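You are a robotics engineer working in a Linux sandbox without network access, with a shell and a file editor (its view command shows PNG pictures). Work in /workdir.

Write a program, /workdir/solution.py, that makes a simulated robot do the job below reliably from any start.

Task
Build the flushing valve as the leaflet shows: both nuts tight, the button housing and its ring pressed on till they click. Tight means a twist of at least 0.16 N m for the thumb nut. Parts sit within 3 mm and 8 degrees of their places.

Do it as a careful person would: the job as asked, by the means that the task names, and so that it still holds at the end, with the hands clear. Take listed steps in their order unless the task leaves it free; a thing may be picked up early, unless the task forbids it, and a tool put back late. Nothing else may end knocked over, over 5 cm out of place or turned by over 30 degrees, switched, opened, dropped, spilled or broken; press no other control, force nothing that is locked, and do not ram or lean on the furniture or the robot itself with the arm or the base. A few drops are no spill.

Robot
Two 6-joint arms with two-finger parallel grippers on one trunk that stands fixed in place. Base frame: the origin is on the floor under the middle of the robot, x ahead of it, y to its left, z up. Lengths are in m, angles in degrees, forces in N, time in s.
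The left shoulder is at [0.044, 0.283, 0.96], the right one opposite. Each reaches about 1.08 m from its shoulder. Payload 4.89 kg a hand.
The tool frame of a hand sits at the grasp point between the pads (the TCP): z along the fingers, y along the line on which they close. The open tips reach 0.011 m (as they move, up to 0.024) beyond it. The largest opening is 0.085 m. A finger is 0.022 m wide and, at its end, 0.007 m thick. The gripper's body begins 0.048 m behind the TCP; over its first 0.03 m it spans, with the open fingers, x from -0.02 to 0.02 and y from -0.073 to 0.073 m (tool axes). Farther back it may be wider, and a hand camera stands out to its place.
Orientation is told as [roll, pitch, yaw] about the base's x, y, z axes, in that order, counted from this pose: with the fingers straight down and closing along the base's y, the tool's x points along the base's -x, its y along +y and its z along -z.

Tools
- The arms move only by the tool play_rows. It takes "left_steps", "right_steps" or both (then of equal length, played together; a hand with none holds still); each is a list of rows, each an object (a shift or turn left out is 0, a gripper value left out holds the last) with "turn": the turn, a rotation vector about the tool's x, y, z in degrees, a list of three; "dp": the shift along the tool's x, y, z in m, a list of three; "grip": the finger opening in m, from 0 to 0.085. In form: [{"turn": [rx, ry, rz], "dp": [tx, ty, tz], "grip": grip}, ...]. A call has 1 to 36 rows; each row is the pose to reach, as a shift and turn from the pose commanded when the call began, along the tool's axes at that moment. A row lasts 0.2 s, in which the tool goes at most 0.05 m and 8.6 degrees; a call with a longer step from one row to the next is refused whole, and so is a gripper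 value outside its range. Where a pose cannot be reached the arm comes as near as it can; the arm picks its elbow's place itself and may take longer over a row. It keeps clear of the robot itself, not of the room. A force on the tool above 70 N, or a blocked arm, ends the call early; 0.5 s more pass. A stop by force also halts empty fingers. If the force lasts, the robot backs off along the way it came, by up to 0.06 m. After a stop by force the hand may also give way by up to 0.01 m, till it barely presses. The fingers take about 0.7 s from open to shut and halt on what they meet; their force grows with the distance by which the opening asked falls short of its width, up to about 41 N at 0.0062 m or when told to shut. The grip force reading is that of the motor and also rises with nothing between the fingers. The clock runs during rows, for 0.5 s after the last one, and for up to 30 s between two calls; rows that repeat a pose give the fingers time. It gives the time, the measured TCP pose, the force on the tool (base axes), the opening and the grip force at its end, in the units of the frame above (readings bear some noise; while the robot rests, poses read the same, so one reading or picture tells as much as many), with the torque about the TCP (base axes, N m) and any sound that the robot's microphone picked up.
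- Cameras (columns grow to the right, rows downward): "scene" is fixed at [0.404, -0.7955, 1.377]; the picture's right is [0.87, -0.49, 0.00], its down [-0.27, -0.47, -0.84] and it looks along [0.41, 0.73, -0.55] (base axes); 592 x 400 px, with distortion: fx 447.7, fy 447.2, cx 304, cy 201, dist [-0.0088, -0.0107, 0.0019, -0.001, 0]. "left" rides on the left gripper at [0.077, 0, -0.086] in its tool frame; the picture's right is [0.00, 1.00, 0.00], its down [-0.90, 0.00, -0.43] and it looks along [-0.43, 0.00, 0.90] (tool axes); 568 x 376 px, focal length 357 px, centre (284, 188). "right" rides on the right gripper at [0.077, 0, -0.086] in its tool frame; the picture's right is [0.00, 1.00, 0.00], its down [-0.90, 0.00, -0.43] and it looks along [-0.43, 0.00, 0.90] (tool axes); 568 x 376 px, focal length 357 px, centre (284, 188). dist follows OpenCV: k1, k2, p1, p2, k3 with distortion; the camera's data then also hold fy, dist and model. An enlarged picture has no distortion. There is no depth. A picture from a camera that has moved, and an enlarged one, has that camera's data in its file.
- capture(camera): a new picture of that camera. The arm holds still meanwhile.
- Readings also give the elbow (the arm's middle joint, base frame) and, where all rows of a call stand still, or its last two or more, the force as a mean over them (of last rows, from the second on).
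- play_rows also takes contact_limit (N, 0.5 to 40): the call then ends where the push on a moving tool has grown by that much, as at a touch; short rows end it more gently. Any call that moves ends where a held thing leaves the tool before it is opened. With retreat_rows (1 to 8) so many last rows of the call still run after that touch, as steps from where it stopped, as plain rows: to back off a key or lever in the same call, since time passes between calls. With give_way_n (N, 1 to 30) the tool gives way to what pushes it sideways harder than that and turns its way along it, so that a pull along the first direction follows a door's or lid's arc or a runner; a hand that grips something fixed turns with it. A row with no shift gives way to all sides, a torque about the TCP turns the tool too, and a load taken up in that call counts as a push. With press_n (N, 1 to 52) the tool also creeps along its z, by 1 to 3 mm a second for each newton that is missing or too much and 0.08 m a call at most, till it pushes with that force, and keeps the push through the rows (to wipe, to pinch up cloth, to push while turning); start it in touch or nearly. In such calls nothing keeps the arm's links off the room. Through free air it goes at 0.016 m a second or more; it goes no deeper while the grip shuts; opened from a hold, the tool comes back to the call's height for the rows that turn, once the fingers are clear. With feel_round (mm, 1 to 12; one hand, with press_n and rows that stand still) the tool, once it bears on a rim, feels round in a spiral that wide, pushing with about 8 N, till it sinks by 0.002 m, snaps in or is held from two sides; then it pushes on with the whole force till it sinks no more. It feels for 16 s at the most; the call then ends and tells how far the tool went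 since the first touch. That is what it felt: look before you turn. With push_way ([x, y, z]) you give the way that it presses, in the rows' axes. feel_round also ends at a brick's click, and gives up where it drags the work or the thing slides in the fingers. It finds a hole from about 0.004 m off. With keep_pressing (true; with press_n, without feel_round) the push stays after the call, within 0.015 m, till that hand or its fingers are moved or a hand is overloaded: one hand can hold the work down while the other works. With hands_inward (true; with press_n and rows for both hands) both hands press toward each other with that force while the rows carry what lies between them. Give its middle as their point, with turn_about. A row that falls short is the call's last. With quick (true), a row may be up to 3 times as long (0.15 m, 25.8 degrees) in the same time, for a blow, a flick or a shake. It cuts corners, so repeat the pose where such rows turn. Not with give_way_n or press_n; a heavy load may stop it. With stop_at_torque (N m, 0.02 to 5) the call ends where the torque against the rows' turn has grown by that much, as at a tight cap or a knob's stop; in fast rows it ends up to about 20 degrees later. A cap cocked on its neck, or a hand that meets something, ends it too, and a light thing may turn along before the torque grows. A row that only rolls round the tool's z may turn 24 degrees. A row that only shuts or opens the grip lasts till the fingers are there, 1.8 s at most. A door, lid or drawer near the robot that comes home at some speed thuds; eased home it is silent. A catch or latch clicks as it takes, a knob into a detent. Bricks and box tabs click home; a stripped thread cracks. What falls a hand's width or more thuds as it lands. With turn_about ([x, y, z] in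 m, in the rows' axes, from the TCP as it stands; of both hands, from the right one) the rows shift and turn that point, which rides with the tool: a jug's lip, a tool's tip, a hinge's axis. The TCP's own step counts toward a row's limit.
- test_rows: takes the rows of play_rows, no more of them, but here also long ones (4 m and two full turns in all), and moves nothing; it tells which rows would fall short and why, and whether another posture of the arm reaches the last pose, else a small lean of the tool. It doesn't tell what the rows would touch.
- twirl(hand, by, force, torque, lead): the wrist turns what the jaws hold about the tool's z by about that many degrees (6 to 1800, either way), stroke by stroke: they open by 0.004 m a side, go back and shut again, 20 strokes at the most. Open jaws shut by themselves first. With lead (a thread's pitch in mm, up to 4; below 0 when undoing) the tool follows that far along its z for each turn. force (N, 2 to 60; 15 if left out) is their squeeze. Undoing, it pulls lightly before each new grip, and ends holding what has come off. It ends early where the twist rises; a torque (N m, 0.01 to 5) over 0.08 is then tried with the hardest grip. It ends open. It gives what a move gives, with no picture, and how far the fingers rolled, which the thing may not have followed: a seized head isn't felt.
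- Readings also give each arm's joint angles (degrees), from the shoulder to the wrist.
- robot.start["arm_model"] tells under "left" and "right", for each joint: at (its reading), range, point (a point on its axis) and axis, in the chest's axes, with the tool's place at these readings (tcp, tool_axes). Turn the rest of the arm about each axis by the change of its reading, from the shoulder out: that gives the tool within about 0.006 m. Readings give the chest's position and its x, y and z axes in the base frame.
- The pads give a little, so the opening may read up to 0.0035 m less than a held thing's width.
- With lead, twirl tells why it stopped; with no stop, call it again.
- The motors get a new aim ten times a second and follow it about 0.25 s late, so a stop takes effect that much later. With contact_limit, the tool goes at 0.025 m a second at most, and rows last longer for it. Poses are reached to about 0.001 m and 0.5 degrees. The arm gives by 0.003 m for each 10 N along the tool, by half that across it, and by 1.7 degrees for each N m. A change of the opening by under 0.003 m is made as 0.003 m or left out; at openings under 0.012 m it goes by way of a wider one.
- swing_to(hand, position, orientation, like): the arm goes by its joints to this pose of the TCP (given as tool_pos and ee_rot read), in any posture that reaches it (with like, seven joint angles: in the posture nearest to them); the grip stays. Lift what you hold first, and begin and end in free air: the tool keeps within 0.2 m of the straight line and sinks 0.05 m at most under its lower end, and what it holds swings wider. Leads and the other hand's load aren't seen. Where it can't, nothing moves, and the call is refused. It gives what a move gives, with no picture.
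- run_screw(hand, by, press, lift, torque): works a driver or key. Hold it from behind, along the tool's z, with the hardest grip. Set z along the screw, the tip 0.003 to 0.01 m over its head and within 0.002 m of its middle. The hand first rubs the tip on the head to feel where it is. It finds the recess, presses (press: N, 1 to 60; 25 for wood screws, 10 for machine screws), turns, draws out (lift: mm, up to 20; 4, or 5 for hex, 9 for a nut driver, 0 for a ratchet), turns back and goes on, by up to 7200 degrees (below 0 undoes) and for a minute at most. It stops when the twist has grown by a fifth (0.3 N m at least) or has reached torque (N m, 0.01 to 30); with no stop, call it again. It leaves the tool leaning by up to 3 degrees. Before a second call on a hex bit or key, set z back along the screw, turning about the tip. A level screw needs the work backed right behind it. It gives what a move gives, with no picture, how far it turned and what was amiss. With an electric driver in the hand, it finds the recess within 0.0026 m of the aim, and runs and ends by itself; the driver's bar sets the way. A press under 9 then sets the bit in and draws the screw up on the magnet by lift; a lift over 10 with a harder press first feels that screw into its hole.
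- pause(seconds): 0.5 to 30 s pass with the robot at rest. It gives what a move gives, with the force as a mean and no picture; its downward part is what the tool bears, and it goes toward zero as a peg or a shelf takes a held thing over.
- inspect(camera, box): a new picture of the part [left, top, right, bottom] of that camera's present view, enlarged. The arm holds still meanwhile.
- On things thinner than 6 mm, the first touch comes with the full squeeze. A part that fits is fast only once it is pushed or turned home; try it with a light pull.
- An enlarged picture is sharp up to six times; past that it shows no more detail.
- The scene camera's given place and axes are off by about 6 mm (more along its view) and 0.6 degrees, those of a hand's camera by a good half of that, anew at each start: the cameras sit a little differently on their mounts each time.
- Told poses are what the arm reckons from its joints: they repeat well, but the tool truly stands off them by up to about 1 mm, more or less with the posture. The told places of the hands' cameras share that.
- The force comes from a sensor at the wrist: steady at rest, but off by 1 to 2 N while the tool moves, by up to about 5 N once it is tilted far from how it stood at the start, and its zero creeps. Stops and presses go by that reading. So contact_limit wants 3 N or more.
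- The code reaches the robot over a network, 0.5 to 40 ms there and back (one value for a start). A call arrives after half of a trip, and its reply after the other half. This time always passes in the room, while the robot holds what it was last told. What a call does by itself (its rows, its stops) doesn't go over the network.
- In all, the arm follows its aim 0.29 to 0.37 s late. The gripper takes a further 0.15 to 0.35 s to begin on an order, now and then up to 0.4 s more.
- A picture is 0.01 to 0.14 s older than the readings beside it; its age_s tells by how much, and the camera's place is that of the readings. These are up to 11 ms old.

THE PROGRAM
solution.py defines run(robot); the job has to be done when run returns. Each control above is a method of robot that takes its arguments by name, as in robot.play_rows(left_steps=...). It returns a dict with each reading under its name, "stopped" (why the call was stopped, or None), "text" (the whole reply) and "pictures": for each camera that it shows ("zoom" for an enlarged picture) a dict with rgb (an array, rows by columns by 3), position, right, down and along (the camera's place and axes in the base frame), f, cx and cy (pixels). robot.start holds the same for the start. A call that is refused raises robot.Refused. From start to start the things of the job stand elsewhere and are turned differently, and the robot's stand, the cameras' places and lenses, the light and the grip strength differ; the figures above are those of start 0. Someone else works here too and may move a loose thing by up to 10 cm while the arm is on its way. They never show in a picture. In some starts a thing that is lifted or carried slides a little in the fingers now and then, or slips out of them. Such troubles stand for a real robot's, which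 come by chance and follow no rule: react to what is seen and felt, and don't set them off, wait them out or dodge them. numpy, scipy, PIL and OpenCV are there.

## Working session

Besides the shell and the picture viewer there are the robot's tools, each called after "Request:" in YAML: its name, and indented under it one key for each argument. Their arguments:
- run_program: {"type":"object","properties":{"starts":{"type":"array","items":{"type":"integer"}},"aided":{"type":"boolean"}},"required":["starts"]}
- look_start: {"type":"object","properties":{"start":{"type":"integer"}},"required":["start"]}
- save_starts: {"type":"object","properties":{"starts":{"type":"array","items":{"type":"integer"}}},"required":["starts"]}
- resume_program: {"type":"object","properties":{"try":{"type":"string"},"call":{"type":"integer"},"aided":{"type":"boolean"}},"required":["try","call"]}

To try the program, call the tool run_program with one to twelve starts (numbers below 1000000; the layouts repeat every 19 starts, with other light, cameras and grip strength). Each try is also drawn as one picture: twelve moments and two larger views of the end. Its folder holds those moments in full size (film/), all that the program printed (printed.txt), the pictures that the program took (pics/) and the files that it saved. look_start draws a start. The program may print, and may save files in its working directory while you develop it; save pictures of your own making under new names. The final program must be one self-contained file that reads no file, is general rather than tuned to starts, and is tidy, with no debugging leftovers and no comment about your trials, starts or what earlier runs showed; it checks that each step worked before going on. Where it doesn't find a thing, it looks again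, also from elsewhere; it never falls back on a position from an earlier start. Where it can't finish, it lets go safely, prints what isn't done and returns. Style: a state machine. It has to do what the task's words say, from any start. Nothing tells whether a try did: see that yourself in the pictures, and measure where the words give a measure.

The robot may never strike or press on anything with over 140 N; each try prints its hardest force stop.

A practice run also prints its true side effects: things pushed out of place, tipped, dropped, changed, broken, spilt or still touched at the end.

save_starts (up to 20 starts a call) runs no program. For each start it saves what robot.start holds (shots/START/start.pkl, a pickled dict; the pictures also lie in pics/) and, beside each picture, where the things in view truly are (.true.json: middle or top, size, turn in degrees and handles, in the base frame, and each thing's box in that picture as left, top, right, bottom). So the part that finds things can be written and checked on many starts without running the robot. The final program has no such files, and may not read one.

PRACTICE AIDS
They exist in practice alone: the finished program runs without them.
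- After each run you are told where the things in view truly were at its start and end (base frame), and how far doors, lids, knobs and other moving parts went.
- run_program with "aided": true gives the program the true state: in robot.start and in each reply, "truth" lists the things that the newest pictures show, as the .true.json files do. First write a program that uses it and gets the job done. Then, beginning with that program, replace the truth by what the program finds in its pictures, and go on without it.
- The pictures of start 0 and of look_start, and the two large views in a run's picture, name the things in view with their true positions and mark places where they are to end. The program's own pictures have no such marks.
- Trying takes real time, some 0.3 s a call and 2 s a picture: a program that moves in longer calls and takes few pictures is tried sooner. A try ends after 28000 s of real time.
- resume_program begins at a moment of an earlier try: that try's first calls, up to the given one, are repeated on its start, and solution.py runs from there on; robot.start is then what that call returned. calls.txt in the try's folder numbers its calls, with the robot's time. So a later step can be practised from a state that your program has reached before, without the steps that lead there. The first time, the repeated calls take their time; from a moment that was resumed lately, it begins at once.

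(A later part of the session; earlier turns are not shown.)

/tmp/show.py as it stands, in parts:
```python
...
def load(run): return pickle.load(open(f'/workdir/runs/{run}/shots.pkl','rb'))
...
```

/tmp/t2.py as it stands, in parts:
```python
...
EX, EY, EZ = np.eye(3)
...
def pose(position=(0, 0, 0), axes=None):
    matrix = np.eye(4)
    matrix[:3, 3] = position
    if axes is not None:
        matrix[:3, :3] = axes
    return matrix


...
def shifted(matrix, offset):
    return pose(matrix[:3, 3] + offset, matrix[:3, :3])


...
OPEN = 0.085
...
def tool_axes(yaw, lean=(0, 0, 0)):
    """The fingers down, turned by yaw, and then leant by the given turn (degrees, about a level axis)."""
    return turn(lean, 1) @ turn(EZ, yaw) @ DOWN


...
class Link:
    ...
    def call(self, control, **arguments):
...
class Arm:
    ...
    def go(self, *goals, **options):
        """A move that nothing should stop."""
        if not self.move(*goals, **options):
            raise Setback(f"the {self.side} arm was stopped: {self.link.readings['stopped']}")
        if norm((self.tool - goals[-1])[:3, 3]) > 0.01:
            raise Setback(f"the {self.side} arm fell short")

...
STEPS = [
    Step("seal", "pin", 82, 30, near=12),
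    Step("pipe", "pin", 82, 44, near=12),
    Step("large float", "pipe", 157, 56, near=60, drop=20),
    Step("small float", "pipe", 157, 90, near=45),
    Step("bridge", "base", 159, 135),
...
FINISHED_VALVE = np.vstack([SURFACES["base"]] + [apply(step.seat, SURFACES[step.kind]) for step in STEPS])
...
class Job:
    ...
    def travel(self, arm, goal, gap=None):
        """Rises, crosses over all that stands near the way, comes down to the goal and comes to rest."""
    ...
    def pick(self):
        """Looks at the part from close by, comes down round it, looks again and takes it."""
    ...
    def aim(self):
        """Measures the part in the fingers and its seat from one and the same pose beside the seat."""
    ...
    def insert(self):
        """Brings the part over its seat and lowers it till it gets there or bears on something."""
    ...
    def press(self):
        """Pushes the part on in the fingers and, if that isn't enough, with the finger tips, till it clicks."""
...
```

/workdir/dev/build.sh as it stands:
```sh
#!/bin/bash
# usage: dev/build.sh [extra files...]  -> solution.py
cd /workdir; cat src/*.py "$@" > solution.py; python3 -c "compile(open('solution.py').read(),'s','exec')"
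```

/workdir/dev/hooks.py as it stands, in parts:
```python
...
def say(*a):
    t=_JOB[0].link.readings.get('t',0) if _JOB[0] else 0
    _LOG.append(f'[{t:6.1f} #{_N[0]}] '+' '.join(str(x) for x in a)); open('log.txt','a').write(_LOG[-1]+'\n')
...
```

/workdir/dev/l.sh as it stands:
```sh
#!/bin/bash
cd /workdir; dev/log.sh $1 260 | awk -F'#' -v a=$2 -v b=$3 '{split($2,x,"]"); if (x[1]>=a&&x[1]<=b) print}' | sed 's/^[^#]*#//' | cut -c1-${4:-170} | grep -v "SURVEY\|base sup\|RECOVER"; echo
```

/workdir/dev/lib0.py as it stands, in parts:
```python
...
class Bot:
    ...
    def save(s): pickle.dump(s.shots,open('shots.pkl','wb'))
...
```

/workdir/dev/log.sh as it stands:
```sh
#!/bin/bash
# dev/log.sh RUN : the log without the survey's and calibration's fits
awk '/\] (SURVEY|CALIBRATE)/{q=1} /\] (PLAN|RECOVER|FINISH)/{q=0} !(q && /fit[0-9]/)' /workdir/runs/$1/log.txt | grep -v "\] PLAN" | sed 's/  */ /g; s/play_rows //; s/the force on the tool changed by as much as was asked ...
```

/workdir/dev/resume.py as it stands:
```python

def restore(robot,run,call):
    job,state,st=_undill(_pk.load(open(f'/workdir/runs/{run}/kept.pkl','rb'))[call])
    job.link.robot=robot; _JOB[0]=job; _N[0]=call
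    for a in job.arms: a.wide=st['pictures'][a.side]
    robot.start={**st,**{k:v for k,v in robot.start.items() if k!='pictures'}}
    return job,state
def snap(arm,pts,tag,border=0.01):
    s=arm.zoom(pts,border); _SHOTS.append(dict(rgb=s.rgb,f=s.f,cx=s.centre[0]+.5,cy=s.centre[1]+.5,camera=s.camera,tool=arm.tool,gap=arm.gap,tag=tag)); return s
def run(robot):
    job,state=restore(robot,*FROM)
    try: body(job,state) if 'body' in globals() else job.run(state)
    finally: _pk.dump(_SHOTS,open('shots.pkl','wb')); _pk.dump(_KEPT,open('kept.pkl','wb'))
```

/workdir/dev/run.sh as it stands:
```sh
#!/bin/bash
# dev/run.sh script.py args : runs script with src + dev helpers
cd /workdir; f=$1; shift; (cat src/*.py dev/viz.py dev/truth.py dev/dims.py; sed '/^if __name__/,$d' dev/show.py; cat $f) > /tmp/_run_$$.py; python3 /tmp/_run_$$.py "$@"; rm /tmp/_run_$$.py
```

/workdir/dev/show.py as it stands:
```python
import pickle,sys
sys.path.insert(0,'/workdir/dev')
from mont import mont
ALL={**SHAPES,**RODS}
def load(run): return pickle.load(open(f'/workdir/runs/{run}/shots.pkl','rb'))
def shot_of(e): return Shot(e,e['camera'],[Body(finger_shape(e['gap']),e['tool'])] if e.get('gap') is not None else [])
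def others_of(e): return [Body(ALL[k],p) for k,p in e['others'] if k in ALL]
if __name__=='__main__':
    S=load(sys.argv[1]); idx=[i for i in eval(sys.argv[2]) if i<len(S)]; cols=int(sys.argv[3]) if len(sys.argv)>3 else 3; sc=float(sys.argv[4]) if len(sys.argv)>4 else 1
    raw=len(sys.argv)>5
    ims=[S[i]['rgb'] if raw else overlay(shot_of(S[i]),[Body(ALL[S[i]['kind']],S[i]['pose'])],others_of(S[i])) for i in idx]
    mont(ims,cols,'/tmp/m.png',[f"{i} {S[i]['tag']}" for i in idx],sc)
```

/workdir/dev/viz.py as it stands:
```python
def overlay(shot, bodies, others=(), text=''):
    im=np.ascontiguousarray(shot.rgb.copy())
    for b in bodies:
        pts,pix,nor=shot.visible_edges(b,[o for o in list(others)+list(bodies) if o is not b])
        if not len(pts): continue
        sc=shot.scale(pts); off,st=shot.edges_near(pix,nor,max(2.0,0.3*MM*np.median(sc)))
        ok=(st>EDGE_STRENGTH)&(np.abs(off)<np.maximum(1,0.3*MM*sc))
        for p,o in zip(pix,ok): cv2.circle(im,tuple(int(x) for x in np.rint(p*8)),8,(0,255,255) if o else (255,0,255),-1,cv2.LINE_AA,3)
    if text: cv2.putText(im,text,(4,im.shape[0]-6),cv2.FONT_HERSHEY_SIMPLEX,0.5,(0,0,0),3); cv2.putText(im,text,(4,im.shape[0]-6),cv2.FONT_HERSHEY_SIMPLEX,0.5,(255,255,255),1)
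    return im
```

Request:
resume_program:
  try: "027_start12"
  call: 981
  aided: true

```text
start 12: the program ran to its end; ended at 1676 s after 17 calls; force stops 0; side effects: flush housing is still touched; picture: runs/028_start12/film.png
truly, at the start (base frame, m): flushing valve base middle [0.71, 0.022, 0.819], turned 4.0 degrees; valve seal middle [0.925, 0.075, 0.747], turned -145.0 degrees; overflow pipe middle [0.841, -0.022, 0.796], turned 118.0 degrees; large float middle [0.811, 0.195, 0.757], turned -95.0 degrees; small float middle [0.677, 0.158, 0.75], turned -37.0 degrees; valve bridge middle [0.994, -0.13, 0.745], turned 88.0 degrees; large button middle [0.782, -0.231, 0.752], turned -45.0 degrees; small button middle [0.937, -0.028, 0.752], turned -27.0 degrees; thumb nut middle [0.721, -0.137, 0.748], turned -160.0 degrees; thumb nut middle [0.73, -0.264, 0.748], turned 176.0 degrees; button housing middle [0.912, -0.381, 0.758], turned -86.0 degrees; button ring middle [0.95, -0.271, 0.747], turned 36.0 degrees
truly, at the end (base frame, m): flushing valve base middle [0.709, 0.024, 0.819], turned 2.0 degrees; valve seal middle [0.709, 0.024, 0.777], turned -88.0 degrees; overflow pipe middle [0.709, 0.024, 0.84], turned 120.0 degrees; large float middle [0.709, 0.024, 0.813], turned -132.0 degrees; small float middle [0.708, 0.023, 0.84], turned 15.0 degrees; valve bridge middle [0.709, 0.024, 0.88], turned 2.0 degrees; large button middle [0.78, -0.238, 0.752], turned -52.0 degrees; small button middle [0.997, -0.018, 0.752], turned -30.0 degrees; thumb nut middle [0.754, 0.025, 0.893], turned 26.0 degrees; thumb nut middle [0.664, 0.022, 0.893], turned 121.0 degrees; button housing middle [0.709, 0.024, 0.907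], turned -152.0 degrees; button ring middle [0.95, -0.271, 0.747], turned 36.0 degrees
t: 1672.2
left_tool_pos: [0.7087, 0.0236, 0.9303]
left_ee_rot: [0.0, 0.4, -28.5]
left_contact_force: [-0.7, -0.2, 0.0]
left_mean force: [-0.53, -0.39, -0.11]
left_ft_torque: [0.03, -0.08, 0.02]
left_finger_gap: 0.048
left_grasp_force: 45.3
left_joint angles: [21.3, 40.2, 0.0, 66.4, 106.2, 90.0, -7.2]
left_elbow: [0.313, 0.314, 1.2848]
right_tool_pos: [0.442, -0.5007, 1.0815]
right_ee_rot: [0.0, 0.3, 0.4]
right_contact_force: [-0.4, -1.9, 0.2]
right_mean force: [-0.33, -1.91, -0.04]
right_ft_torque: [0.29, -0.08, -0.05]
right_finger_gap: 0.0852
right_grasp_force: 0.2
right_joint angles: [-31.9,
t: 1673.6
left_tool_pos: [0.7084, 0.0237, 0.9309]
left_ee_rot: [0.0, 0.4, -28.5]
left_contact_force: [-0.6, -0.5, -0.2]
left_mean force: [-0.55, -0.51, -0.07]
left_ft_torque: [0.07, -0.08, 0.02]
left_finger_gap: 0.048
left_grasp_force: 45.7
left_joint angles: [21.3, 40.2, 0.0, 66.3, 106.1, 90.0, -7.2]
left_elbow: [0.313, 0.314, 1.2848]
right_tool_pos: [0.442, -0.5007, 1.0815]
right_ee_rot: [0.0, 0.3, 0.4]
right_contact_force: [-0.3, -2.0, 0.2]
right_mean force: [-0.33, -1.93, -0.04]
right_ft_torque: [0.29, -0.05, -0.04]
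right_finger_gap: 0.0852
right_grasp_force: 0.0
right_joint angles: [-31.9
t: 1675.0
left_tool_pos: [0.7085, 0.0236, 0.9317]
left_ee_rot: [0.0, 0.4, -28.5]
left_contact_force: [-0.3, -0.9, -0.1]
left_mean force: [-0.23, -0.9, -0.15]
left_ft_torque: [0.13, -0.04, 0.01]
left_finger_gap: 0.048
left_grasp_force: 45.2
left_joint angles: [21.3, 40.1, 0.0, 66.3, 106.0, 90.0, -7.2]
left_elbow: [0.313, 0.314, 1.2848]
right_tool_pos: [0.442, -0.5007, 1.0815]
right_ee_rot: [0.0, 0.3, 0.4]
right_contact_force: [-0.4, -1.9, 0.1]
right_mean force: [-0.36, -1.9, 0.01]
right_ft_torque: [0.28, -0.07, -0.04]
right_finger_gap: 0.0852
right_grasp_force: 0.0
right_joint angles: [-31.9, -
t: 1676.4
left_tool_pos: [0.7087, 0.0238, 0.9333]
left_ee_rot: [0.0, 0.4, -28.5]
left_contact_force: [-0.6, -0.8, -0.5]
left_mean force: [-0.55, -0.73, -0.47]
left_ft_torque: [0.11, -0.07, 0.0]
left_finger_gap: 0.048
left_grasp_force: 44.9
left_joint angles: [21.3, 40.1, 0.0, 66.1, 105.8, 90.0, -7.2]
left_elbow: [0.3119, 0.314, 1.2849]
right_tool_pos: [0.442, -0.5007, 1.0815]
right_ee_rot: [0.0, 0.3, 0.4]
right_contact_force: [-0.6, -2.1, -0.1]
right_mean force: [-0.34, -1.9, 0.02]
right_ft_torque: [0.32, -0.1, -0.04]
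right_finger_gap: 0.0852
right_grasp_force: 0.1
right_joint angles: [-31.9,
```

```bash
cd /workdir/runs && for r in 02[0-7]_*; do [ -f $r/log.txt ] && grep -A12 "INSERT housing" $r/log.txt | grep -E "over seat|contact_limit" | sed -E 's/^\[[^]]*\] +//; s/play_rows.*stopped= //; s/the tool.*\[\] F/ F/' | cut -c1-110 | sed "s/^/$r /"; done; grep -h "fit.* pipe" 027_start12/log.txt | tail -3;  grep -h "fit.* pipe" 021_start12/log.txt | tail -3
```

```text
020_start1 the force on  F [0.3, 0.5, 0.2] T [-0.01, -0.09, -0.01] z [0.8075, -0.1561, 0.9321] gap 0.0484
020_start1 over seat 1.50  F [0.3 0.5 0.2]
020_start3 the force on  F [0.4, 0.9, 1.2] T [-0.03, -0.03, 0.01] z [0.8187, -0.1193, 0.9301] gap 0.048
020_start3 over seat 1.31  F [0.4 0.9 1.2]
020_start5 the force on  F [-0.2, -0.4, 1.4] T [0.05, 0.01, -0.01] z [0.8926, -0.2794, 0.9306] gap 0.0488
020_start5 over seat 1.31  F [-0.2 -0.4  1.4]
020_start8 the force on  F [0.2, 0.4, 0.8] T [0.06, 0.04, 0.02] z [0.7864, 0.0133, 0.9316] gap 0.0488
020_start8 over seat 1.09  F [0.2 0.4 0.8]
021_start0 the force on  F [-0.3, 0.8, 0.7] T [0.04, -0.1, 0.02] z [0.7927, 0.0058, 0.931] gap 0.0489
021_start0 over seat 1.42  F [-0.3  0.8  0.7]
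021_start12 the force on  F [0.6, 0.0, 0.7] T [0.08, 0.08, -0.03] z [0.7101, 0.0209, 0.9299] gap 0.0488
021_start12 over seat 1.34  F [0.6 0.  0.7]
021_start6 the force on  F [-0.4, -0.1, 1.0] T [0.07, -0.1, -0.01] z [0.7694, -0.0197, 0.93] gap 0.0483
021_start6 over seat 1.31  F [-0.4 -0.1  1. ]
021_start7 the force on  F [1.5, 1.0, 1.1] T [-0.1, 0.08, 0.0] z [0.7803, -0.0049, 0.9313] gap 0.0487
021_start7 over seat 1.45  F [1.5 1.  1.1]
021_start9 the force on  F [1.2, 0.2, 1.8] T [-0.03, 0.11, -0.01] z [0.8611, -0.1822, 0.931] gap 0.0489
021_start9 over seat 1.50  F [1.2 0.2 1.8]
024_start2 the force on  F [-0.3, 0.4, -0.1] T [-0.07, -0.05, 0.02] z [0.7484, -0.0565, 0.9301]  gap 0.0479
024_start2 over seat 1.60  F [-0.3  0.4 -0.1]
025_start10 the force on  F [-1.4, 1.6, 0.5] T [-0.19, -0.09, 0.02] z [0.7077, -0.1312, 0.9307]  gap 0.048
025_start10 over seat 1.48  F [-1.4  1.6  0.5]
025_start11 the force on  F [-0.4, -0.9, 1.7] T [0.1, 0.01, 0.01] z [0.7514, 0.0453, 0.9302]  gap 0.0488
025_start11 over seat 1.57  F [-0.4 -0.9  1.7]
025_start14 the force on  F [-0.1, -0.7, 1.9] T [0.04, -0.06, 0.01] z [0.7528, 0.0486, 0.9305]  gap 0.0488
025_start14 over seat 1.24  F [-0.1 -0.7  1.9]
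025_start19 the force on  F [0.1, 0.3, 1.4] T [-0.02, 0.06, 0.0] z [0.793, 0.0048, 0.9307]  gap 0.0488
025_start19 over seat 1.50  F [0.1 0.3 1.4]
025_start20 the force on  F [0.1, 0.6, 0.7] T [-0.08, 0.05, 0.03] z [0.81, -0.1603, 0.9309]  gap 0.0485
025_start20 over seat 1.68  F [0.1 0.6 0.7]
025_start21 the force on  F [-0.4, -0.6, 1.7] T [-0.01, 0.02, 0.03] z [0.7758, 0.0078, 0.9309]  gap 0.0486
025_start21 over seat 1.31  F [-0.4 -0.6  1.7]
026_start16 the force on  F [-0.2, -0.2, 1.3] T [0.07, -0.02, 0.05] z [0.8414, -0.1761, 0.9307]  gap 0.0489
026_start16 over seat 1.43  F [-0.2 -0.2  1.3]
027_start12 over seat -0.10  F [-1.1 -0.2  3.7]
[ 592.2 #438]     fit264 pipe sup 0.95 c 0.93 d [0.9 0.4 0.3] r [-0.  0.  0.] at [709.5  21.5 784.9]
[ 714.9 #530]     fit338 pipe sup 0.97 c 0.86 d [0.9 0.4 0.3] r [-0.  0. -0.] at [709.7  21.7 784.9]
[1566.4 #923]     fit575 pipe sup 0.96 c 0.73 d [0.1 0.  0. ] r [0. 0. 0.] at [708.3  23.5 785.1]
[ 356.1 #254]     fit79 pipe sup 0.95 d [ 0.6 -0.3  0.1] r [0. 0. 0.] at [709.5  22.4 784.7]
[ 391.9 #283]     fit86 pipe sup 0.98 d [ 0.6 -0.1 -0. ] r [-0.  0. -0.] at [709.5  22.3 784.6]
[ 856.2 #404]     fit113 pipe sup 0.95 d [0.5 0.2 0.2] r [-0.  0. -0.] at [709.9  20.5 784.3]
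```

```bash
cd /workdir && cat > /tmp/x.py <<'E'
FROM=('027_start12',981)
def body(job,state):
    st=job.pick(); arm=job.hold.arm
    arm.go(shifted(arm.tool,0.03*EZ),shift=0.005)
    job.aim(); st=job.insert(); say(st)
    snap(arm,job.hold.part.outline,'in',0.02)
    try: job.press()
    except Setback: pass
E
dev/build.sh dev/truth.py dev/hooks.py dev/resume.py /tmp/x.py
```

```text
(no output)
```

Request:
resume_program:
  try: "027_start12"
  call: 981
  aided: true

```text
start 12: the program ran to its end; ended at 1710 s after 39 calls; force stops 0; side effects: none; picture: runs/029_start12/film.png
truly, at the start (base frame, m): flushing valve base middle [0.71, 0.022, 0.819], turned 4.0 degrees; valve seal middle [0.925, 0.075, 0.747], turned -145.0 degrees; overflow pipe middle [0.841, -0.022, 0.796], turned 118.0 degrees; large float middle [0.811, 0.195, 0.757], turned -95.0 degrees; small float middle [0.677, 0.158, 0.75], turned -37.0 degrees; valve bridge middle [0.994, -0.13, 0.745], turned 88.0 degrees; large button middle [0.782, -0.231, 0.752], turned -45.0 degrees; small button middle [0.937, -0.028, 0.752], turned -27.0 degrees; thumb nut middle [0.721, -0.137, 0.748], turned -160.0 degrees; thumb nut middle [0.73, -0.264, 0.748], turned 176.0 degrees; button housing middle [0.912, -0.381, 0.758], turned -86.0 degrees; button ring middle [0.95, -0.271, 0.747], turned 36.0 degrees
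truly, at the end (base frame, m): flushing valve base middle [0.709, 0.024, 0.819], turned 2.0 degrees; valve seal middle [0.709, 0.024, 0.777], turned -88.0 degrees; overflow pipe middle [0.709, 0.023, 0.84], turned 119.0 degrees; large float middle [0.71, 0.023, 0.813], turned -133.0 degrees; small float middle [0.709, 0.024, 0.84], turned 14.0 degrees; valve bridge middle [0.71, 0.024, 0.88], turned 2.0 degrees; large button middle [0.78, -0.238, 0.752], turned -52.0 degrees; small button middle [0.997, -0.018, 0.752], turned -30.0 degrees; thumb nut middle [0.754, 0.025, 0.893], turned 26.0 degrees; thumb nut middle [0.664, 0.022, 0.893], turned 121.0 degrees; button housing middle [0.71, 0.024, 0.903], turned -151.0 degrees; button ring middle [0.95, -0.271, 0.747], turned 36.0 degrees
```

```bash
cd /workdir && dev/l.sh 029_start12 0 9999 200
```

```text
981] PICK housing left
986] fit0 housing sup 0.83 c 0.78 d [ 0.1 -0.1 -0. ] r [-0. 0. -0.] at [708.2 23.3 885.9]
989] fit1 housing sup 0.86 c 0.84 d [-0. 0.1 0.3] r [-0. 0. -0.] at [708.2 23.3 886.2]
993] grip 48.0 of 49 force 44.7
994] AIM housing left
996] grip 48.0 of 49 force 45.2
997] fit2 housing sup 0.86 c 0.84 d [-10. 5.6 -2.8] r [11.9 22.1 -0. ] at [740.8 6.6 920.3]
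997] in hand change [0.03 0.19 0.4 ] [-0. 0.1 -0. ] bias [0. 0. 0.]
999] fit4 pipe sup 0.93 c 0.71 d [ 0.3 -0.1 -0.1] r [ 0. 0. -0.] at [708.3 23.7 785. ]
999] INSERT housing left
1005] grip 48.0 of 49 force 44.1
1005] over seat 0.18 F [0.4 0.3 3.6]
1005] State.PRESS
1006] PRESS housing left
1007] {'press_n': 20} stopped= None [] F [-1.1, 2.9, 18.4] T [-0.14, 0.15, -0.02] z [0.7095, 0.023, 0.9303] gap 0.048
1008] {'press_n': 3} stopped= None [] F [-0.6, 0.1, 3.2] T [-0.01, -0.02, 0.0] z [0.7089, 0.023, 0.9303] gap 0.048
1016] {'press_n': 50} stopped= None [] F [-9.0, 4.6, 50.1] T [0.2, 0.32, 0.04] z [0.7081, 0.024, 0.9348] gap 0.0
1017] {'press_n': 3} stopped= None [] F [-0.5, -0.1, 3.4] T [0.01, -0.02, 0.01] z [0.7083, 0.0239, 0.9351] gap 0.0
1018] {'press_n': 52} stopped= None [] F [-8.7, 4.4, 50.7] T [0.2, 0.32, 0.02] z [0.7082, 0.0239, 0.9348] gap 0.0
1019] {'press_n': 3} stopped= None [] F [-0.5, -0.1, 3.3] T [0.02, -0.02, 0.03] z [0.7084, 0.0239, 0.9351] gap 0.0
1020] SETBACK the housing did not click
```

```bash
cd /workdir && cat > /tmp/x.py <<'E'
FROM=('027_start12',981)
def body(job,state):
    arm=job.hold.arm; b=job.bench
    job.travel(arm,pose(b.base.place+[-0.0,0,0.26],tool_axes(0)),OPEN)
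    r=job.link.call('capture',camera='scene')
    for t in r['truth']: print({k:v for k,v in t.items() if k not in('box',)})
    snap(arm,FINISHED_VALVE@b.base.pose[:3,:3].T+b.base.place,'v',0.01)
    r=job.link.call('inspect',camera='scene',box=[200,100,400,240])
    from PIL import Image
    Image.fromarray(r['pictures']['zoom']['rgb']).save('sc.png')
E
dev/build.sh dev/truth.py dev/hooks.py dev/resume.py /tmp/x.py
```

```text
(no output)
```

Request:
resume_program:
  try: "027_start12"
  call: 981
  aided: true

```text
start 12: the program ran to its end; ended at 1662 s after 7 calls; force stops 0; side effects: none; picture: runs/030_start12/film.png
truly, at the start (base frame, m): flushing valve base middle [0.71, 0.022, 0.819], turned 4.0 degrees; valve seal middle [0.925, 0.075, 0.747], turned -145.0 degrees; overflow pipe middle [0.841, -0.022, 0.796], turned 118.0 degrees; large float middle [0.811, 0.195, 0.757], turned -95.0 degrees; small float middle [0.677, 0.158, 0.75], turned -37.0 degrees; valve bridge middle [0.994, -0.13, 0.745], turned 88.0 degrees; large button middle [0.782, -0.231, 0.752], turned -45.0 degrees; small button middle [0.937, -0.028, 0.752], turned -27.0 degrees; thumb nut middle [0.721, -0.137, 0.748], turned -160.0 degrees; thumb nut middle [0.73, -0.264, 0.748], turned 176.0 degrees; button housing middle [0.912, -0.381, 0.758], turned -86.0 degrees; button ring middle [0.95, -0.271, 0.747], turned 36.0 degrees
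truly, at the end (base frame, m): flushing valve base middle [0.709, 0.024, 0.819], turned 2.0 degrees; valve seal middle [0.709, 0.024, 0.777], turned -88.0 degrees; overflow pipe middle [0.709, 0.024, 0.84], turned 120.0 degrees; large float middle [0.709, 0.024, 0.813], turned -132.0 degrees; small float middle [0.708, 0.023, 0.84], turned 15.0 degrees; valve bridge middle [0.709, 0.024, 0.88], turned 2.0 degrees; large button middle [0.78, -0.238, 0.752], turned -52.0 degrees; small button middle [0.997, -0.018, 0.752], turned -30.0 degrees; thumb nut middle [0.754, 0.025, 0.893], turned 26.0 degrees; thumb nut middle [0.664, 0.022, 0.893], turned 121.0 degrees; button housing middle [0.709, 0.023, 0.903], turned -151.0 degrees; button ring middle [0.95, -0.271, 0.747], turned 36.0 degrees
{'name': 'flushing valve base', 'centre': [0.709, 0.024, 0.819], 'size': [0.136, 0.116, 0.159], 'yaw': 2.0, 'tilt': 0, 'foot_top_z': [0.74, 0.899]}
{'name': 'valve seal', 'centre': [0.709, 0.024, 0.777], 'size': [0.056, 0.056, 0.014], 'yaw': -88.0, 'tilt': 0, 'foot_top_z': [0.77, 0.784]}
{'name': 'overflow pipe', 'centre': [0.709, 0.024, 0.84], 'size': [0.042, 0.042, 0.113], 'yaw': 120.0, 'tilt': 0, 'foot_top_z': [0.784, 0.897]}
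{'name': 'large float', 'centre': [0.709, 0.024, 0.813], 'size': [0.054, 0.054, 0.034], 'yaw': -132.0, 'tilt': 180, 'foot_top_z': [0.796, 0.83]}
{'name': 'small float', 'centre': [0.708, 0.023, 0.84], 'size': [0.046, 0.046, 0.02], 'yaw': 15.0, 'tilt': 180, 'foot_top_z': [0.83, 0.85]}
{'name': 'valve bridge', 'centre': [0.709, 0.024, 0.88], 'size': [0.116, 0.048, 0.01], 'yaw': 2.0, 'tilt': 180, 'foot_top_z': [0.875, 0.885]}
{'name': 'large button', 'centre': [0.78, -0.238, 0.752], 'size': [0.024, 0.04, 0.024], 'yaw': -52.0, 'tilt': 0, 'foot_top_z': [0.74, 0.764]}
{'name': 'small button', 'centre': [0.997, -0.018, 0.752], 'size': [0.016, 0.039, 0.024], 'yaw': -30.0, 'tilt': 0, 'foot_top_z': [0.74, 0.764]}
{'name': 'thumb nut', 'centre': [0.754, 0.025, 0.893], 'size': [0.025, 0.025, 0.017], 'yaw': 26.0, 'tilt': 0, 'foot_top_z': [0.885, 0.902]}
{'name': 'thumb nut', 'centre': [0.664, 0.022, 0.893], 'size': [0.025, 0.025, 0.017], 'yaw': 121.0, 'tilt': 0, 'foot_top_z': [0.885, 0.902]}
{'name': 'button housing', 'centre': [0.709, 0.023, 0.903], 'size': [0.049, 0.049, 0.036], 'yaw': -151.0, 'tilt': 0, 'foot_top_z': [0.885, 0.921]}
{'name': 'button ring', 'centre': [0.95, -0.271, 0.747], 'size': [0.056, 0.056, 0.015], 'yaw': 36.0, 'tilt': 0, 'foot_top_z': [0.74, 0.755]}
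```

```bash
cd /workdir && grep -H -E "true (large float|small float|bridge)|DROP (large float|small float|bridge)" runs/02[67]_*/log.txt | sed -E 's/runs\///; s/\/log.txt:\[ *[0-9.]+//' | cut -c1-130; grep -n "fit.*\(float\|bridge\)" runs/027_start12/log.txt | sed -E 's/ d \[.*at/ at/' | cut -c1-110 | awk 'NR<60' | tail -42
```

```text
026_start10 #232]     true bridge [ 854. -219.  745.] z [0.74, 0.75] {'tilt': 0}
026_start16 #1199]   DROP large float 11/20 from [-35. 103. 214.]
026_start16 #1211]     true large float [806. -73. 767.] z [0.733, 0.801] {'tilt': 90}
026_start16 #1277]     true large float [807. -44. 767.] z [0.729, 0.805] {'tilt': 90}
026_start16 #1384]   DROP small float 10/17 from [-74.  49. 201.]
026_start16 #1473]   DROP bridge 5/14 from [  72. -207.  199.]
026_start16 #1485]     true bridge [ 914. -384.  745.] z [0.74, 0.75] {'tilt': 0}
026_start18 #269]   DROP large float 9/16 from [-22. 114. 213.]
026_start18 #281]     true large float [807.  39. 767.] z [0.734, 0.8] {'tilt': 90}
026_start18 #415]   DROP bridge 12/22 from [  67. -114.  198.]
026_start18 #427]     true bridge [ 902. -232.  745.] z [0.74, 0.75] {'tilt': 0}
027_start12 #286]   DROP large float 15/17 from [ 35. -17. 215.]
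027_start12 #296]     true large float [ 917. -309.  767.] z [0.729, 0.804] {'tilt': 90}
027_start12 #363]     true large float [ 849. -315.  767.] z [0.73, 0.804] {'tilt': 90}
027_start12 #468]   DROP small float 15/15 from [ 35.  -7. 204.]
027_start12 #478]     true small float [ 847. -221.  750.] z [0.74, 0.76] {'tilt': 180}
027_start12 #558]   DROP bridge 6/16 from [ 121. -136.  199.]
027_start12 #570]     true bridge [ 802. -106.  745.] z [0.74, 0.75] {'tilt': 180}
219:[ 404.1 #292]     fit139 large float sup 0.53 c 0.50 at [707.2  32.4 765.3]
221:[ 411.2 #297]     fit140 small float sup 0.90 c 0.83 at [675.8 157.1 740.8]
235:[ 420.8 #306]     fit154 bridge sup 0.96 c 0.91 at [ 901.  -160.5  738.5]
258:[ 428.3 #316]     fit177 large float sup 0.89 c 0.84 at [ 906.1 -297.1  766.9]
261:[ 428.3 #316]     fit180 large float sup 0.89 c 0.85 at [ 906.3 -297.2  766.8]
262:[ 428.3 #316]     fit181 large float sup 0.90 c 0.84 at [ 927.1 -323.7  767. ]
270:[ 458.5 #337]     fit185 large float sup 0.94 c 0.93 at [ 905.  -297.4  767.5]
271:[ 462.1 #340]     fit186 large float sup 0.97 c 0.96 at [ 904.9 -297.1  767.7]
276:[ 471.2 #348]     fit187 large float sup 0.97 c 0.96 at [ 844.6 -296.9  808.5]
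283:[ 490.6 #359]     fit189 large float sup 0.47 c 0.43 at [702.6  25.1 800. ]
284:[ 490.6 #359]     fit190 large float sup 0.47 c 0.43 at [702.5  25.  798.6]
285:[ 490.6 #359]     fit191 large float sup 0.50 c 0.43 at [701.6  26.9 801.8]
287:[ 497.2 #364]     fit192 small float sup 0.94 c 0.92 at [676.3 156.9 740.5]
328:[ 515.4 #380]     fit233 bridge sup 0.76 c 0.69 at [ 902.4 -159.9  738.5]
332:[ 524.6 #388]     fit237 large float sup 0.41 c 0.10 at [ 808.9 -272.3  768.8]
334:[ 524.6 #388]     fit239 large float sup 0.46 c 0.10 at [ 813.2 -268.7  761.7]
335:[ 524.6 #388]     fit240 large float sup 0.44 c 0.19 at [ 761.6 -223.7  764.3]
336:[ 524.6 #388]     fit241 large float sup 0.45 c 0.31 at [ 758.5 -226.   771.1]
337:[ 524.6 #388]     fit242 large float sup 0.43 c 0.17 at [ 785.5 -247.8  766.3]
338:[ 524.6 #388]     fit243 large float sup 0.44 c 0.31 at [ 758.4 -226.2  771.5]
339:[ 524.6 #388]     fit244 large float sup 0.43 c 0.29 at [ 782.1 -250.4  773.7]
340:[ 524.6 #389]     fit245 large float sup 0.21 c 0.20 at [ 834.  -317.5  739.3]
341:[ 524.6 #389]     fit246 large float sup 0.90 c 0.89 at [ 857.6 -329.   766.6]
344:[ 524.6 #389]     fit249 large float sup 0.90 c 0.89 at [ 857.8 -328.9  766.2]
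345:[ 524.6 #389]     fit250 large float sup 0.89 c 0.88 at [ 836.8 -302.1  766.6]
346:[ 524.6 #389]     fit251 large float sup 0.23 c 0.20 at [ 833.7 -317.2  739.5]
347:[ 524.6 #389]     fit252 large float sup 0.22 c 0.21 at [ 835.7 -317.2  772.8]
355:[ 545.6 #403]     fit256 large float sup 0.94 c 0.92 at [ 858.1 -328.3  767.6]
356:[ 549.4 #406]     fit257 large float sup 0.95 c 0.93 at [ 858.1 -328.2  767.7]
361:[ 562.0 #415]     fit258 large float sup 0.93 c 0.89 at [ 825.9 -340.1  780.8]
364:[ 569.7 #420]     fit259 large float sup 1.00 c 0.99 at [ 824.9 -339.8  740.2]
368:[ 577.0 #424]     fit260 large float sup 0.88 c 0.86 at [ 825.  -338.8  741.2]
369:[ 579.5 #427]     fit261 large float sup 0.95 c 0.93 at [ 825.2 -338.6  741.1]
374:[ 592.2 #436]     fit262 large float sup 0.94 c 0.92 at [745.7  35.5 918. ]
383:[ 610.1 #451]     fit266 large float sup 0.97 c 0.95 at [710.3  21.7 796.7]
388:[ 621.8 #456]     fit267 small float sup 0.88 c 0.85 at [676.4 158.  741. ]
389:[ 624.2 #459]     fit268 small float sup 0.95 c 0.93 at [676.5 157.7 741.2]
401:[ 645.9 #474]     fit270 small float sup 0.57 c 0.51 at [699.3  17.7 846.7]
402:[ 645.9 #474]     fit271 small float sup 0.58 c 0.51 at [699.4  17.7 846.7]
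403:[ 645.9 #474]     fit272 small float sup 0.56 c 0.51 at [699.2  17.9 866.6]
406:[ 659.4 #486]     fit274 small float sup 0.17 c 0.16 at [ 905.1 -108.   739.8]
407:[ 659.4 #486]     fit275 small float sup 0.27 c 0.23 at [ 895.9 -112.9  763.1]
```

```bash
cd /workdir && grep -n "fit.*\(float\|bridge\)" runs/027_start12/log.txt | sed -E 's/ d \[.*at/ at/; s/^[0-9]+:\[ *[0-9.]+ //' | awk '$4=="sup"&&$5>0.8 || $5=="sup"&&$6>0.8' | cut -c1-100 | awk '{print}' | grep -v "#29\|#3[0-9][0-9]" | head -50; cat dev/showm.py
```

```text
#6]     fit0 small float sup 0.94 c 0.92 at [677.3 159.2 734.9]
#7]     fit3 large float sup 0.89 c 0.88 at [811.9 196.3 733.8]
#97]     fit44 small float sup 0.94 c 0.92 at [677.9 159.2 735. ]
#98]     fit62 large float sup 0.87 c 0.84 at [812.  196.8 734.3]
#139]     fit101 bridge sup 0.87 c 0.83 at [ 993.3 -131.1  740.4]
#142]     fit102 bridge sup 0.97 c 0.94 at [ 993.4 -131.3  740.4]
#150]     fit103 bridge sup 0.98 c 0.89 at [ 900.1 -163.   780.1]
#155]     fit104 bridge sup 0.95 c 0.93 at [ 900.  -160.1  740.5]
#274]     fit132 large float sup 0.87 c 0.86 at [810.5 195.4 741. ]
#277]     fit133 large float sup 0.92 c 0.89 at [810.5 195.2 741.1]
#403]     fit256 large float sup 0.94 c 0.92 at [ 858.1 -328.3  767.6]
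#406]     fit257 large float sup 0.95 c 0.93 at [ 858.1 -328.2  767.7]
#415]     fit258 large float sup 0.93 c 0.89 at [ 825.9 -340.1  780.8]
#420]     fit259 large float sup 1.00 c 0.99 at [ 824.9 -339.8  740.2]
#424]     fit260 large float sup 0.88 c 0.86 at [ 825.  -338.8  741.2]
#427]     fit261 large float sup 0.95 c 0.93 at [ 825.2 -338.6  741.1]
#436]     fit262 large float sup 0.94 c 0.92 at [745.7  35.5 918. ]
#451]     fit266 large float sup 0.97 c 0.95 at [710.3  21.7 796.7]
#456]     fit267 small float sup 0.88 c 0.85 at [676.4 158.  741. ]
#459]     fit268 small float sup 0.95 c 0.93 at [676.5 157.7 741.2]
#486]     fit276 bridge sup 0.96 c 0.94 at [ 901.9 -160.4  738.6]
#494]     fit322 small float sup 0.93 c 0.92 at [ 847.9 -220.9  739.9]
#494]     fit324 small float sup 0.94 c 0.92 at [ 847.9 -220.9  740. ]
#494]     fit325 small float sup 0.94 c 0.92 at [ 847.9 -220.9  760. ]
#517]     fit334 small float sup 0.88 c 0.86 at [ 846.7 -221.2  740.9]
#520]     fit335 small float sup 0.96 c 0.95 at [ 846.8 -221.3  741.1]
#528]     fit336 small float sup 0.95 c 0.93 at [743.   33.  919.8]
#543]     fit340 small float sup 0.99 c 0.97 at [708.8  21.2 830.8]
#546]     fit341 bridge sup 0.95 c 0.91 at [ 900.6 -160.1  741.1]
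#549]     fit342 bridge sup 0.96 c 0.94 at [ 900.3 -159.5  741. ]
#577]     fit349 bridge sup 0.98 c 0.95 at [ 801.4 -107.   739.5]
#577]     fit352 bridge sup 0.98 c 0.96 at [ 801.6 -107.5  738.7]
#577]     fit353 bridge sup 0.98 c 0.95 at [ 801.5 -107.3  748.8]
#606]     fit381 bridge sup 0.98 c 0.97 at [ 801.5 -107.   741. ]
#609]     fit382 bridge sup 0.93 c 0.88 at [ 801.7 -106.8  740.9]
#617]     fit383 bridge sup 0.92 c 0.88 at [734.6 -51.9 917.8]
#628]     fit386 bridge sup 0.91 c 0.89 at [709.1  21.4 875.7]
# dev/run.sh dev/showm.py cols scale RUN:idx ... (idx with r suffix = raw)
ims=[];tags=[];C={}
for a in sys.argv[3:]:
    r,i=a.split(':'); raw=i.endswith('r'); i=int(i.rstrip('r')); e=C.setdefault(r,None) or C.__setitem__(r,load(r)) or C[r]; e=e[i]
    ims.append(e['rgb'] if raw or 'kind' not in e else overlay(shot_of(e),[Body(ALL[e['kind']],e['pose'])],others_of(e))); tags.append(f"{r[4:]} {i} {e['tag']}")
mont(ims,int(sys.argv[1]),'/tmp/m.png',tags,float(sys.argv[2]))
```

```bash
cd /workdir && R=027_start12; dev/run.sh dev/showm.py 3 1 $R:133r $R:261r $R:257r $R:268r $R:335r $R:258r $R:342r $R:382r $R:383r
```

```text
(no output)
```

View /tmp/m.png

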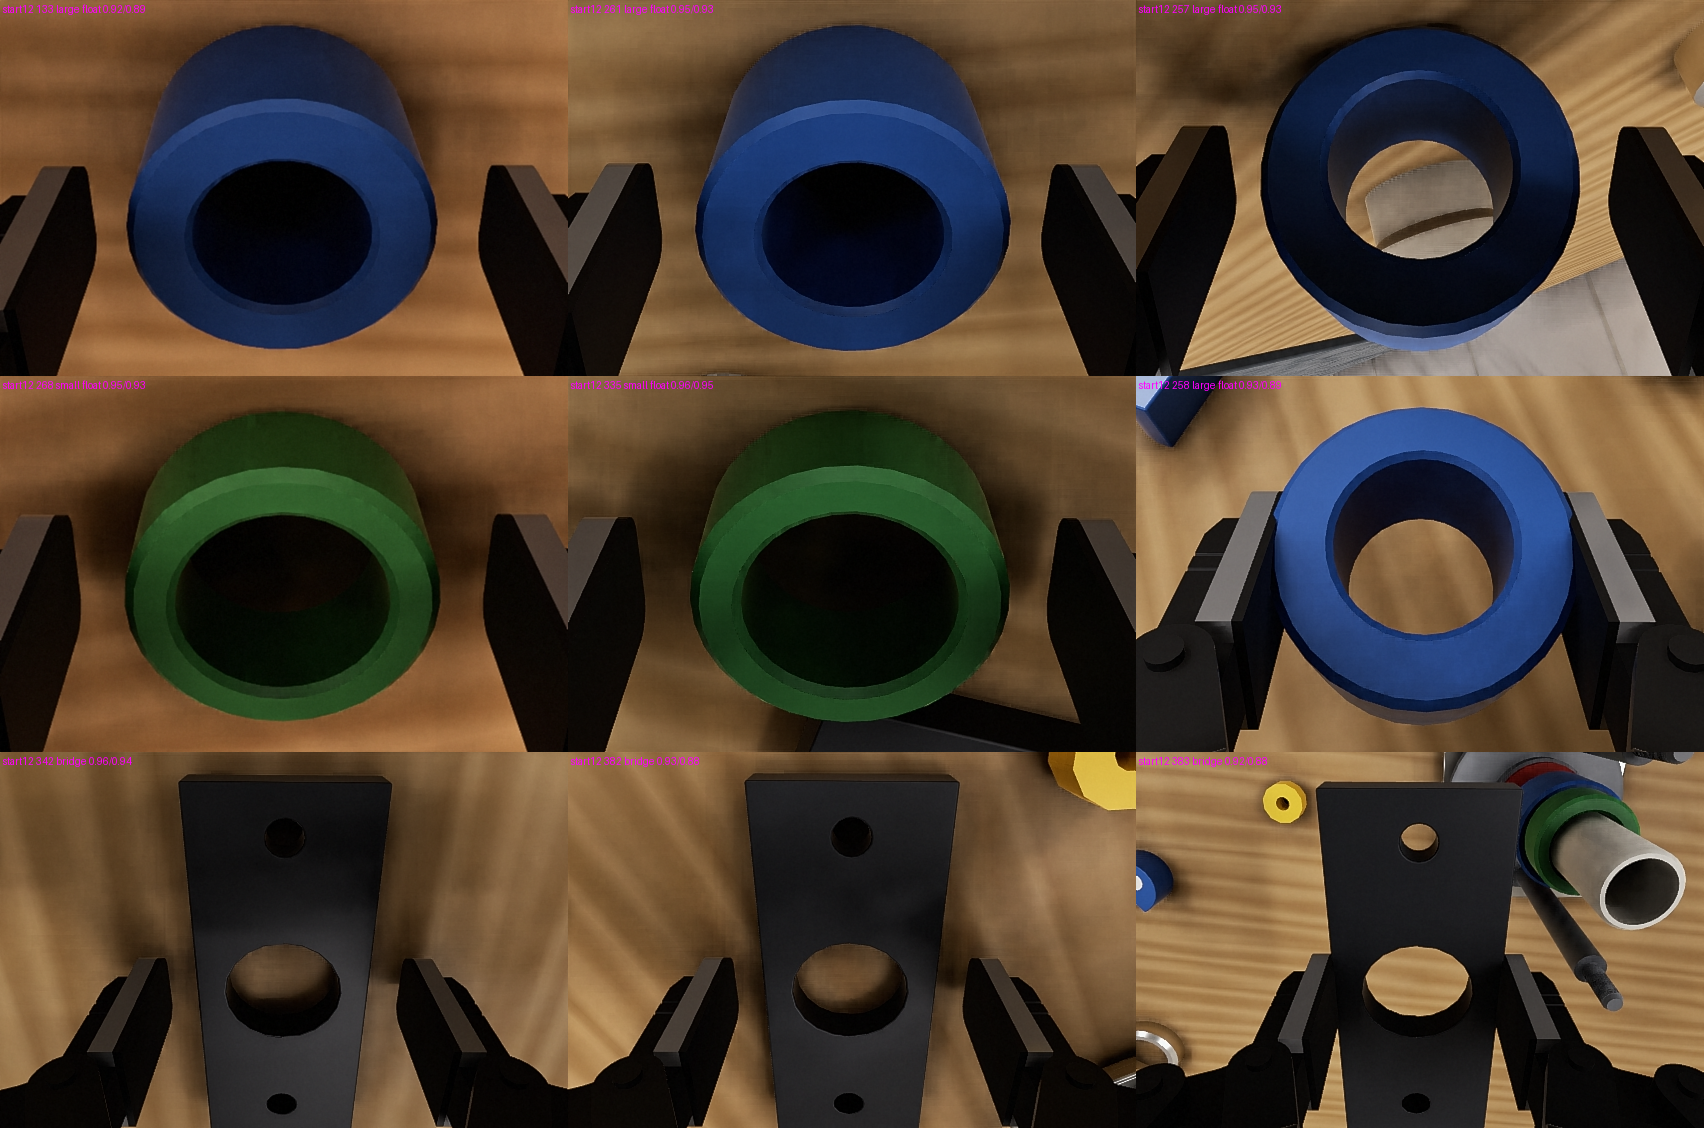

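```bash
cd /workdir && cat > /tmp/x.py <<'E'
FROM=('027_start12',514)
def body(job,state):
    del STEPS[8:]
    job.run(state)
    r=job.link.call('capture',camera='scene')
    print([(t['name'],t['tilt']) for t in r['truth'] if t['tilt']])
E
dev/build.sh dev/truth.py dev/hooks.py dev/resume.py /tmp/x.py
```

```text
(no output)
```

Request:
resume_program:
  try: "027_start12"
  call: 514
  aided: true

```text
start 12: the program ran to its end; ended at 1218 s after 172 calls; force stops 0; side effects: none; picture: runs/031_start12/film.png
truly, at the start (base frame, m): flushing valve base middle [0.71, 0.022, 0.819], turned 4.0 degrees; valve seal middle [0.925, 0.075, 0.747], turned -145.0 degrees; overflow pipe middle [0.841, -0.022, 0.796], turned 118.0 degrees; large float middle [0.811, 0.195, 0.757], turned -95.0 degrees; small float middle [0.677, 0.158, 0.75], turned -37.0 degrees; valve bridge middle [0.994, -0.13, 0.745], turned 88.0 degrees; large button middle [0.782, -0.231, 0.752], turned -45.0 degrees; small button middle [0.937, -0.028, 0.752], turned -27.0 degrees; thumb nut middle [0.721, -0.137, 0.748], turned -160.0 degrees; thumb nut middle [0.73, -0.264, 0.748], turned 176.0 degrees; button housing middle [0.912, -0.381, 0.758], turned -86.0 degrees; button ring middle [0.95, -0.271, 0.747], turned 36.0 degrees
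truly, at the end (base frame, m): flushing valve base middle [0.709, 0.019, 0.819], turned 3.0 degrees; valve seal middle [0.709, 0.019, 0.777], turned -87.0 degrees; overflow pipe middle [0.709, 0.019, 0.84], turned 121.0 degrees; large float middle [0.71, 0.019, 0.813], turned -131.0 degrees; small float middle [0.709, 0.019, 0.84], turned 16.0 degrees; valve bridge middle [0.709, 0.019, 0.88], turned 3.0 degrees; large button middle [0.78, -0.238, 0.752], turned -52.0 degrees; small button middle [0.997, -0.018, 0.752], turned -30.0 degrees; thumb nut middle [0.754, 0.021, 0.893], turned 132.0 degrees; thumb nut middle [0.664, 0.016, 0.893], turned 122.0 degrees; button housing middle [0.709, 0.019, 0.903], turned -69.0 degrees; button ring middle [0.95, -0.271, 0.747], turned 36.0 degrees
insert: the bridge caught on its way in
[('large float', 180), ('small float', 180)]
```

```bash
cd /workdir; grep -A14 "INSERT housing" runs/031_start12/log.txt | cut -c1-150 | head -14
```

```text
[1191.4 #667] INSERT housing right
[1199.2 #673]     play_rows {'contact_limit': 5} stopped= the force on the tool changed by as much as was asked; the commanded p [] F [-0.1, -1.2, 0.3
[1199.2 #673]     grip 48.8 of 49 force 45.4
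[1199.2 #673]     over seat 1.50  F [-0.1 -1.2  0.3]
[1199.2 #673] PRESS housing right
[1202.2 #674]     play_rows {'press_n': 20} stopped= None ['heard=snap'] F [-6.1, -3.5, 20.8] T [0.2, 0.28, -0.04] z [0.7089, 0.0185, 0.9291]  gap 0.0
[1205.2 #675]     play_rows {'press_n': 3} stopped= None [] F [-3.8, -1.7, 4.0] T [0.27, 0.06, -0.04] z [0.709, 0.0185, 0.9291]  gap 0.0488
[1205.2 #675] CHECK housing right
[1210.2 #680]     fit34 base sup 0.92 c 0.66 d [ 0.1 -0.2 -0.2] r [ 0.1 -0.1  5.9] at [709.1  17.4 740.4]
[1210.2 #681]     fit35 housing sup 0.94 c 0.92 d [-0.6  0.7  0. ] r [-0.1  0.3  0. ] at [708.4  18.4 885.6]
[1210.2 #681]     seated off [-0.56  1.04  0.  ]
[1210.2 #681] PLAN 
[1210.2 #681]     -> FINISH None None 0.0s
[1210.2 #681] FINISH 
```

```bash
cd /workdir && sed -i "s/514/765/" /tmp/x.py && dev/build.sh dev/truth.py dev/hooks.py dev/resume.py /tmp/x.py
```

```text
(no output)
```

Request:
resume_program:
  try: "027_start12"
  call: 765
  aided: true

```text
start 12: the program ran to its end; ended at 2926 s after 1081 calls; force stops 0; side effects: none; picture: runs/032_start12/film.png
truly, at the start (base frame, m): flushing valve base middle [0.71, 0.022, 0.819], turned 4.0 degrees; valve seal middle [0.925, 0.075, 0.747], turned -145.0 degrees; overflow pipe middle [0.841, -0.022, 0.796], turned 118.0 degrees; large float middle [0.811, 0.195, 0.757], turned -95.0 degrees; small float middle [0.677, 0.158, 0.75], turned -37.0 degrees; valve bridge middle [0.994, -0.13, 0.745], turned 88.0 degrees; large button middle [0.782, -0.231, 0.752], turned -45.0 degrees; small button middle [0.937, -0.028, 0.752], turned -27.0 degrees; thumb nut middle [0.721, -0.137, 0.748], turned -160.0 degrees; thumb nut middle [0.73, -0.264, 0.748],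 turned 176.0 degrees; button housing middle [0.912, -0.381, 0.758], turned -86.0 degrees; button ring middle [0.95, -0.271, 0.747], turned 36.0 degrees
truly, at the end (base frame, m): flushing valve base middle [0.71, 0.023, 0.819], turned 2.0 degrees; valve seal middle [0.71, 0.023, 0.777], turned -89.0 degrees; overflow pipe middle [0.709, 0.023, 0.841], turned 119.0 degrees; large float middle [0.709, 0.023, 0.813], turned -132.0 degrees; small float middle [0.709, 0.023, 0.84], turned 14.0 degrees; valve bridge middle [0.711, 0.023, 0.88], turned 2.0 degrees; large button middle [0.78, -0.238, 0.752], turned -52.0 degrees; small button middle [0.997, -0.018, 0.752], turned -30.0 degrees; thumb nut middle [0.755, 0.025, 0.893], turned 26.0 degrees; thumb nut middle [0.665, 0.022, 0.893], turned 121.0 degrees; button housing middle [0.711, 0.023, 0.903], turned -61.0 degrees; button ring middle [0.95, -0.271, 0.747], turned 36.0 degrees
press: the housing did not click
press: the housing did not click
press: the housing did not click
press: the housing did not click
press: the housing did not click
press: the housing did not click
press: the housing did not click
press: the housing did not click
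press: the housing did not click
press: the housing did not click
press: the housing did not click
press: the housing did not click
press: the housing did not click
press: the housing did not click
press: the housing did not click
press: the housing did not click
press: the housing did not click
press: the housing did not click
Not done: housing
[('large float', 180), ('small float', 180), ('valve bridge', 180)]
```

```bash
cd /workdir; grep -A14 "INSERT housing" runs/032_start12/log.txt | cut -c1-150 | head -8
```

```text
[1347.7 #780] INSERT housing right
[1355.2 #786]     grip 48.8 of 49 force 45.3
[1355.2 #786]     over seat -0.60  F [-0.6 -1.1  2.9]
[1355.2 #786] PRESS housing right
[1358.2 #787]     play_rows {'press_n': 20} stopped= None [] F [-2.4, -4.2, 20.0] T [0.38, 0.39, -0.02] z [0.7086, 0.0233, 0.9285]  gap 0.0488
[1361.2 #788]     play_rows {'press_n': 3} stopped= None [] F [0.0, -1.3, 2.7] T [0.19, -0.07, -0.05] z [0.7083, 0.0233, 0.9286]  gap 0.0488
[1370.3 #794]     play_rows {'press_n': 50} stopped= None [] F [-7.5, -6.5, 50.2] T [0.1, 0.3, -0.04] z [0.708, 0.0229, 0.9339]  gap 0.0
[1373.3 #795]     play_rows {'press_n': 3} stopped= None [] F [-1.2, -2.2, 2.4] T [0.27, -0.06, -0.03] z [0.708, 0.0228, 0.9341]  gap 0.0
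```

```bash
cd /workdir && cat > /tmp/s.py <<'E'
S=load('027_start12')
ims=[]
for i in (342,382,102,383,341,381):
    a=S[i]['rgb'].astype(np.float32)
    a=np.clip((a/70)**0.7*255,0,255).astype(np.uint8)
    ims.append(cv2.resize(a[:,130:440],None,fx=1.7,fy=1.7,interpolation=cv2.INTER_CUBIC))
cv2.imwrite('/tmp/m.png',np.vstack([np.hstack(ims[:3]),np.hstack(ims[3:])])[...,::-1])
E
dev/run.sh /tmp/s.py
```

```text
(no output)
```

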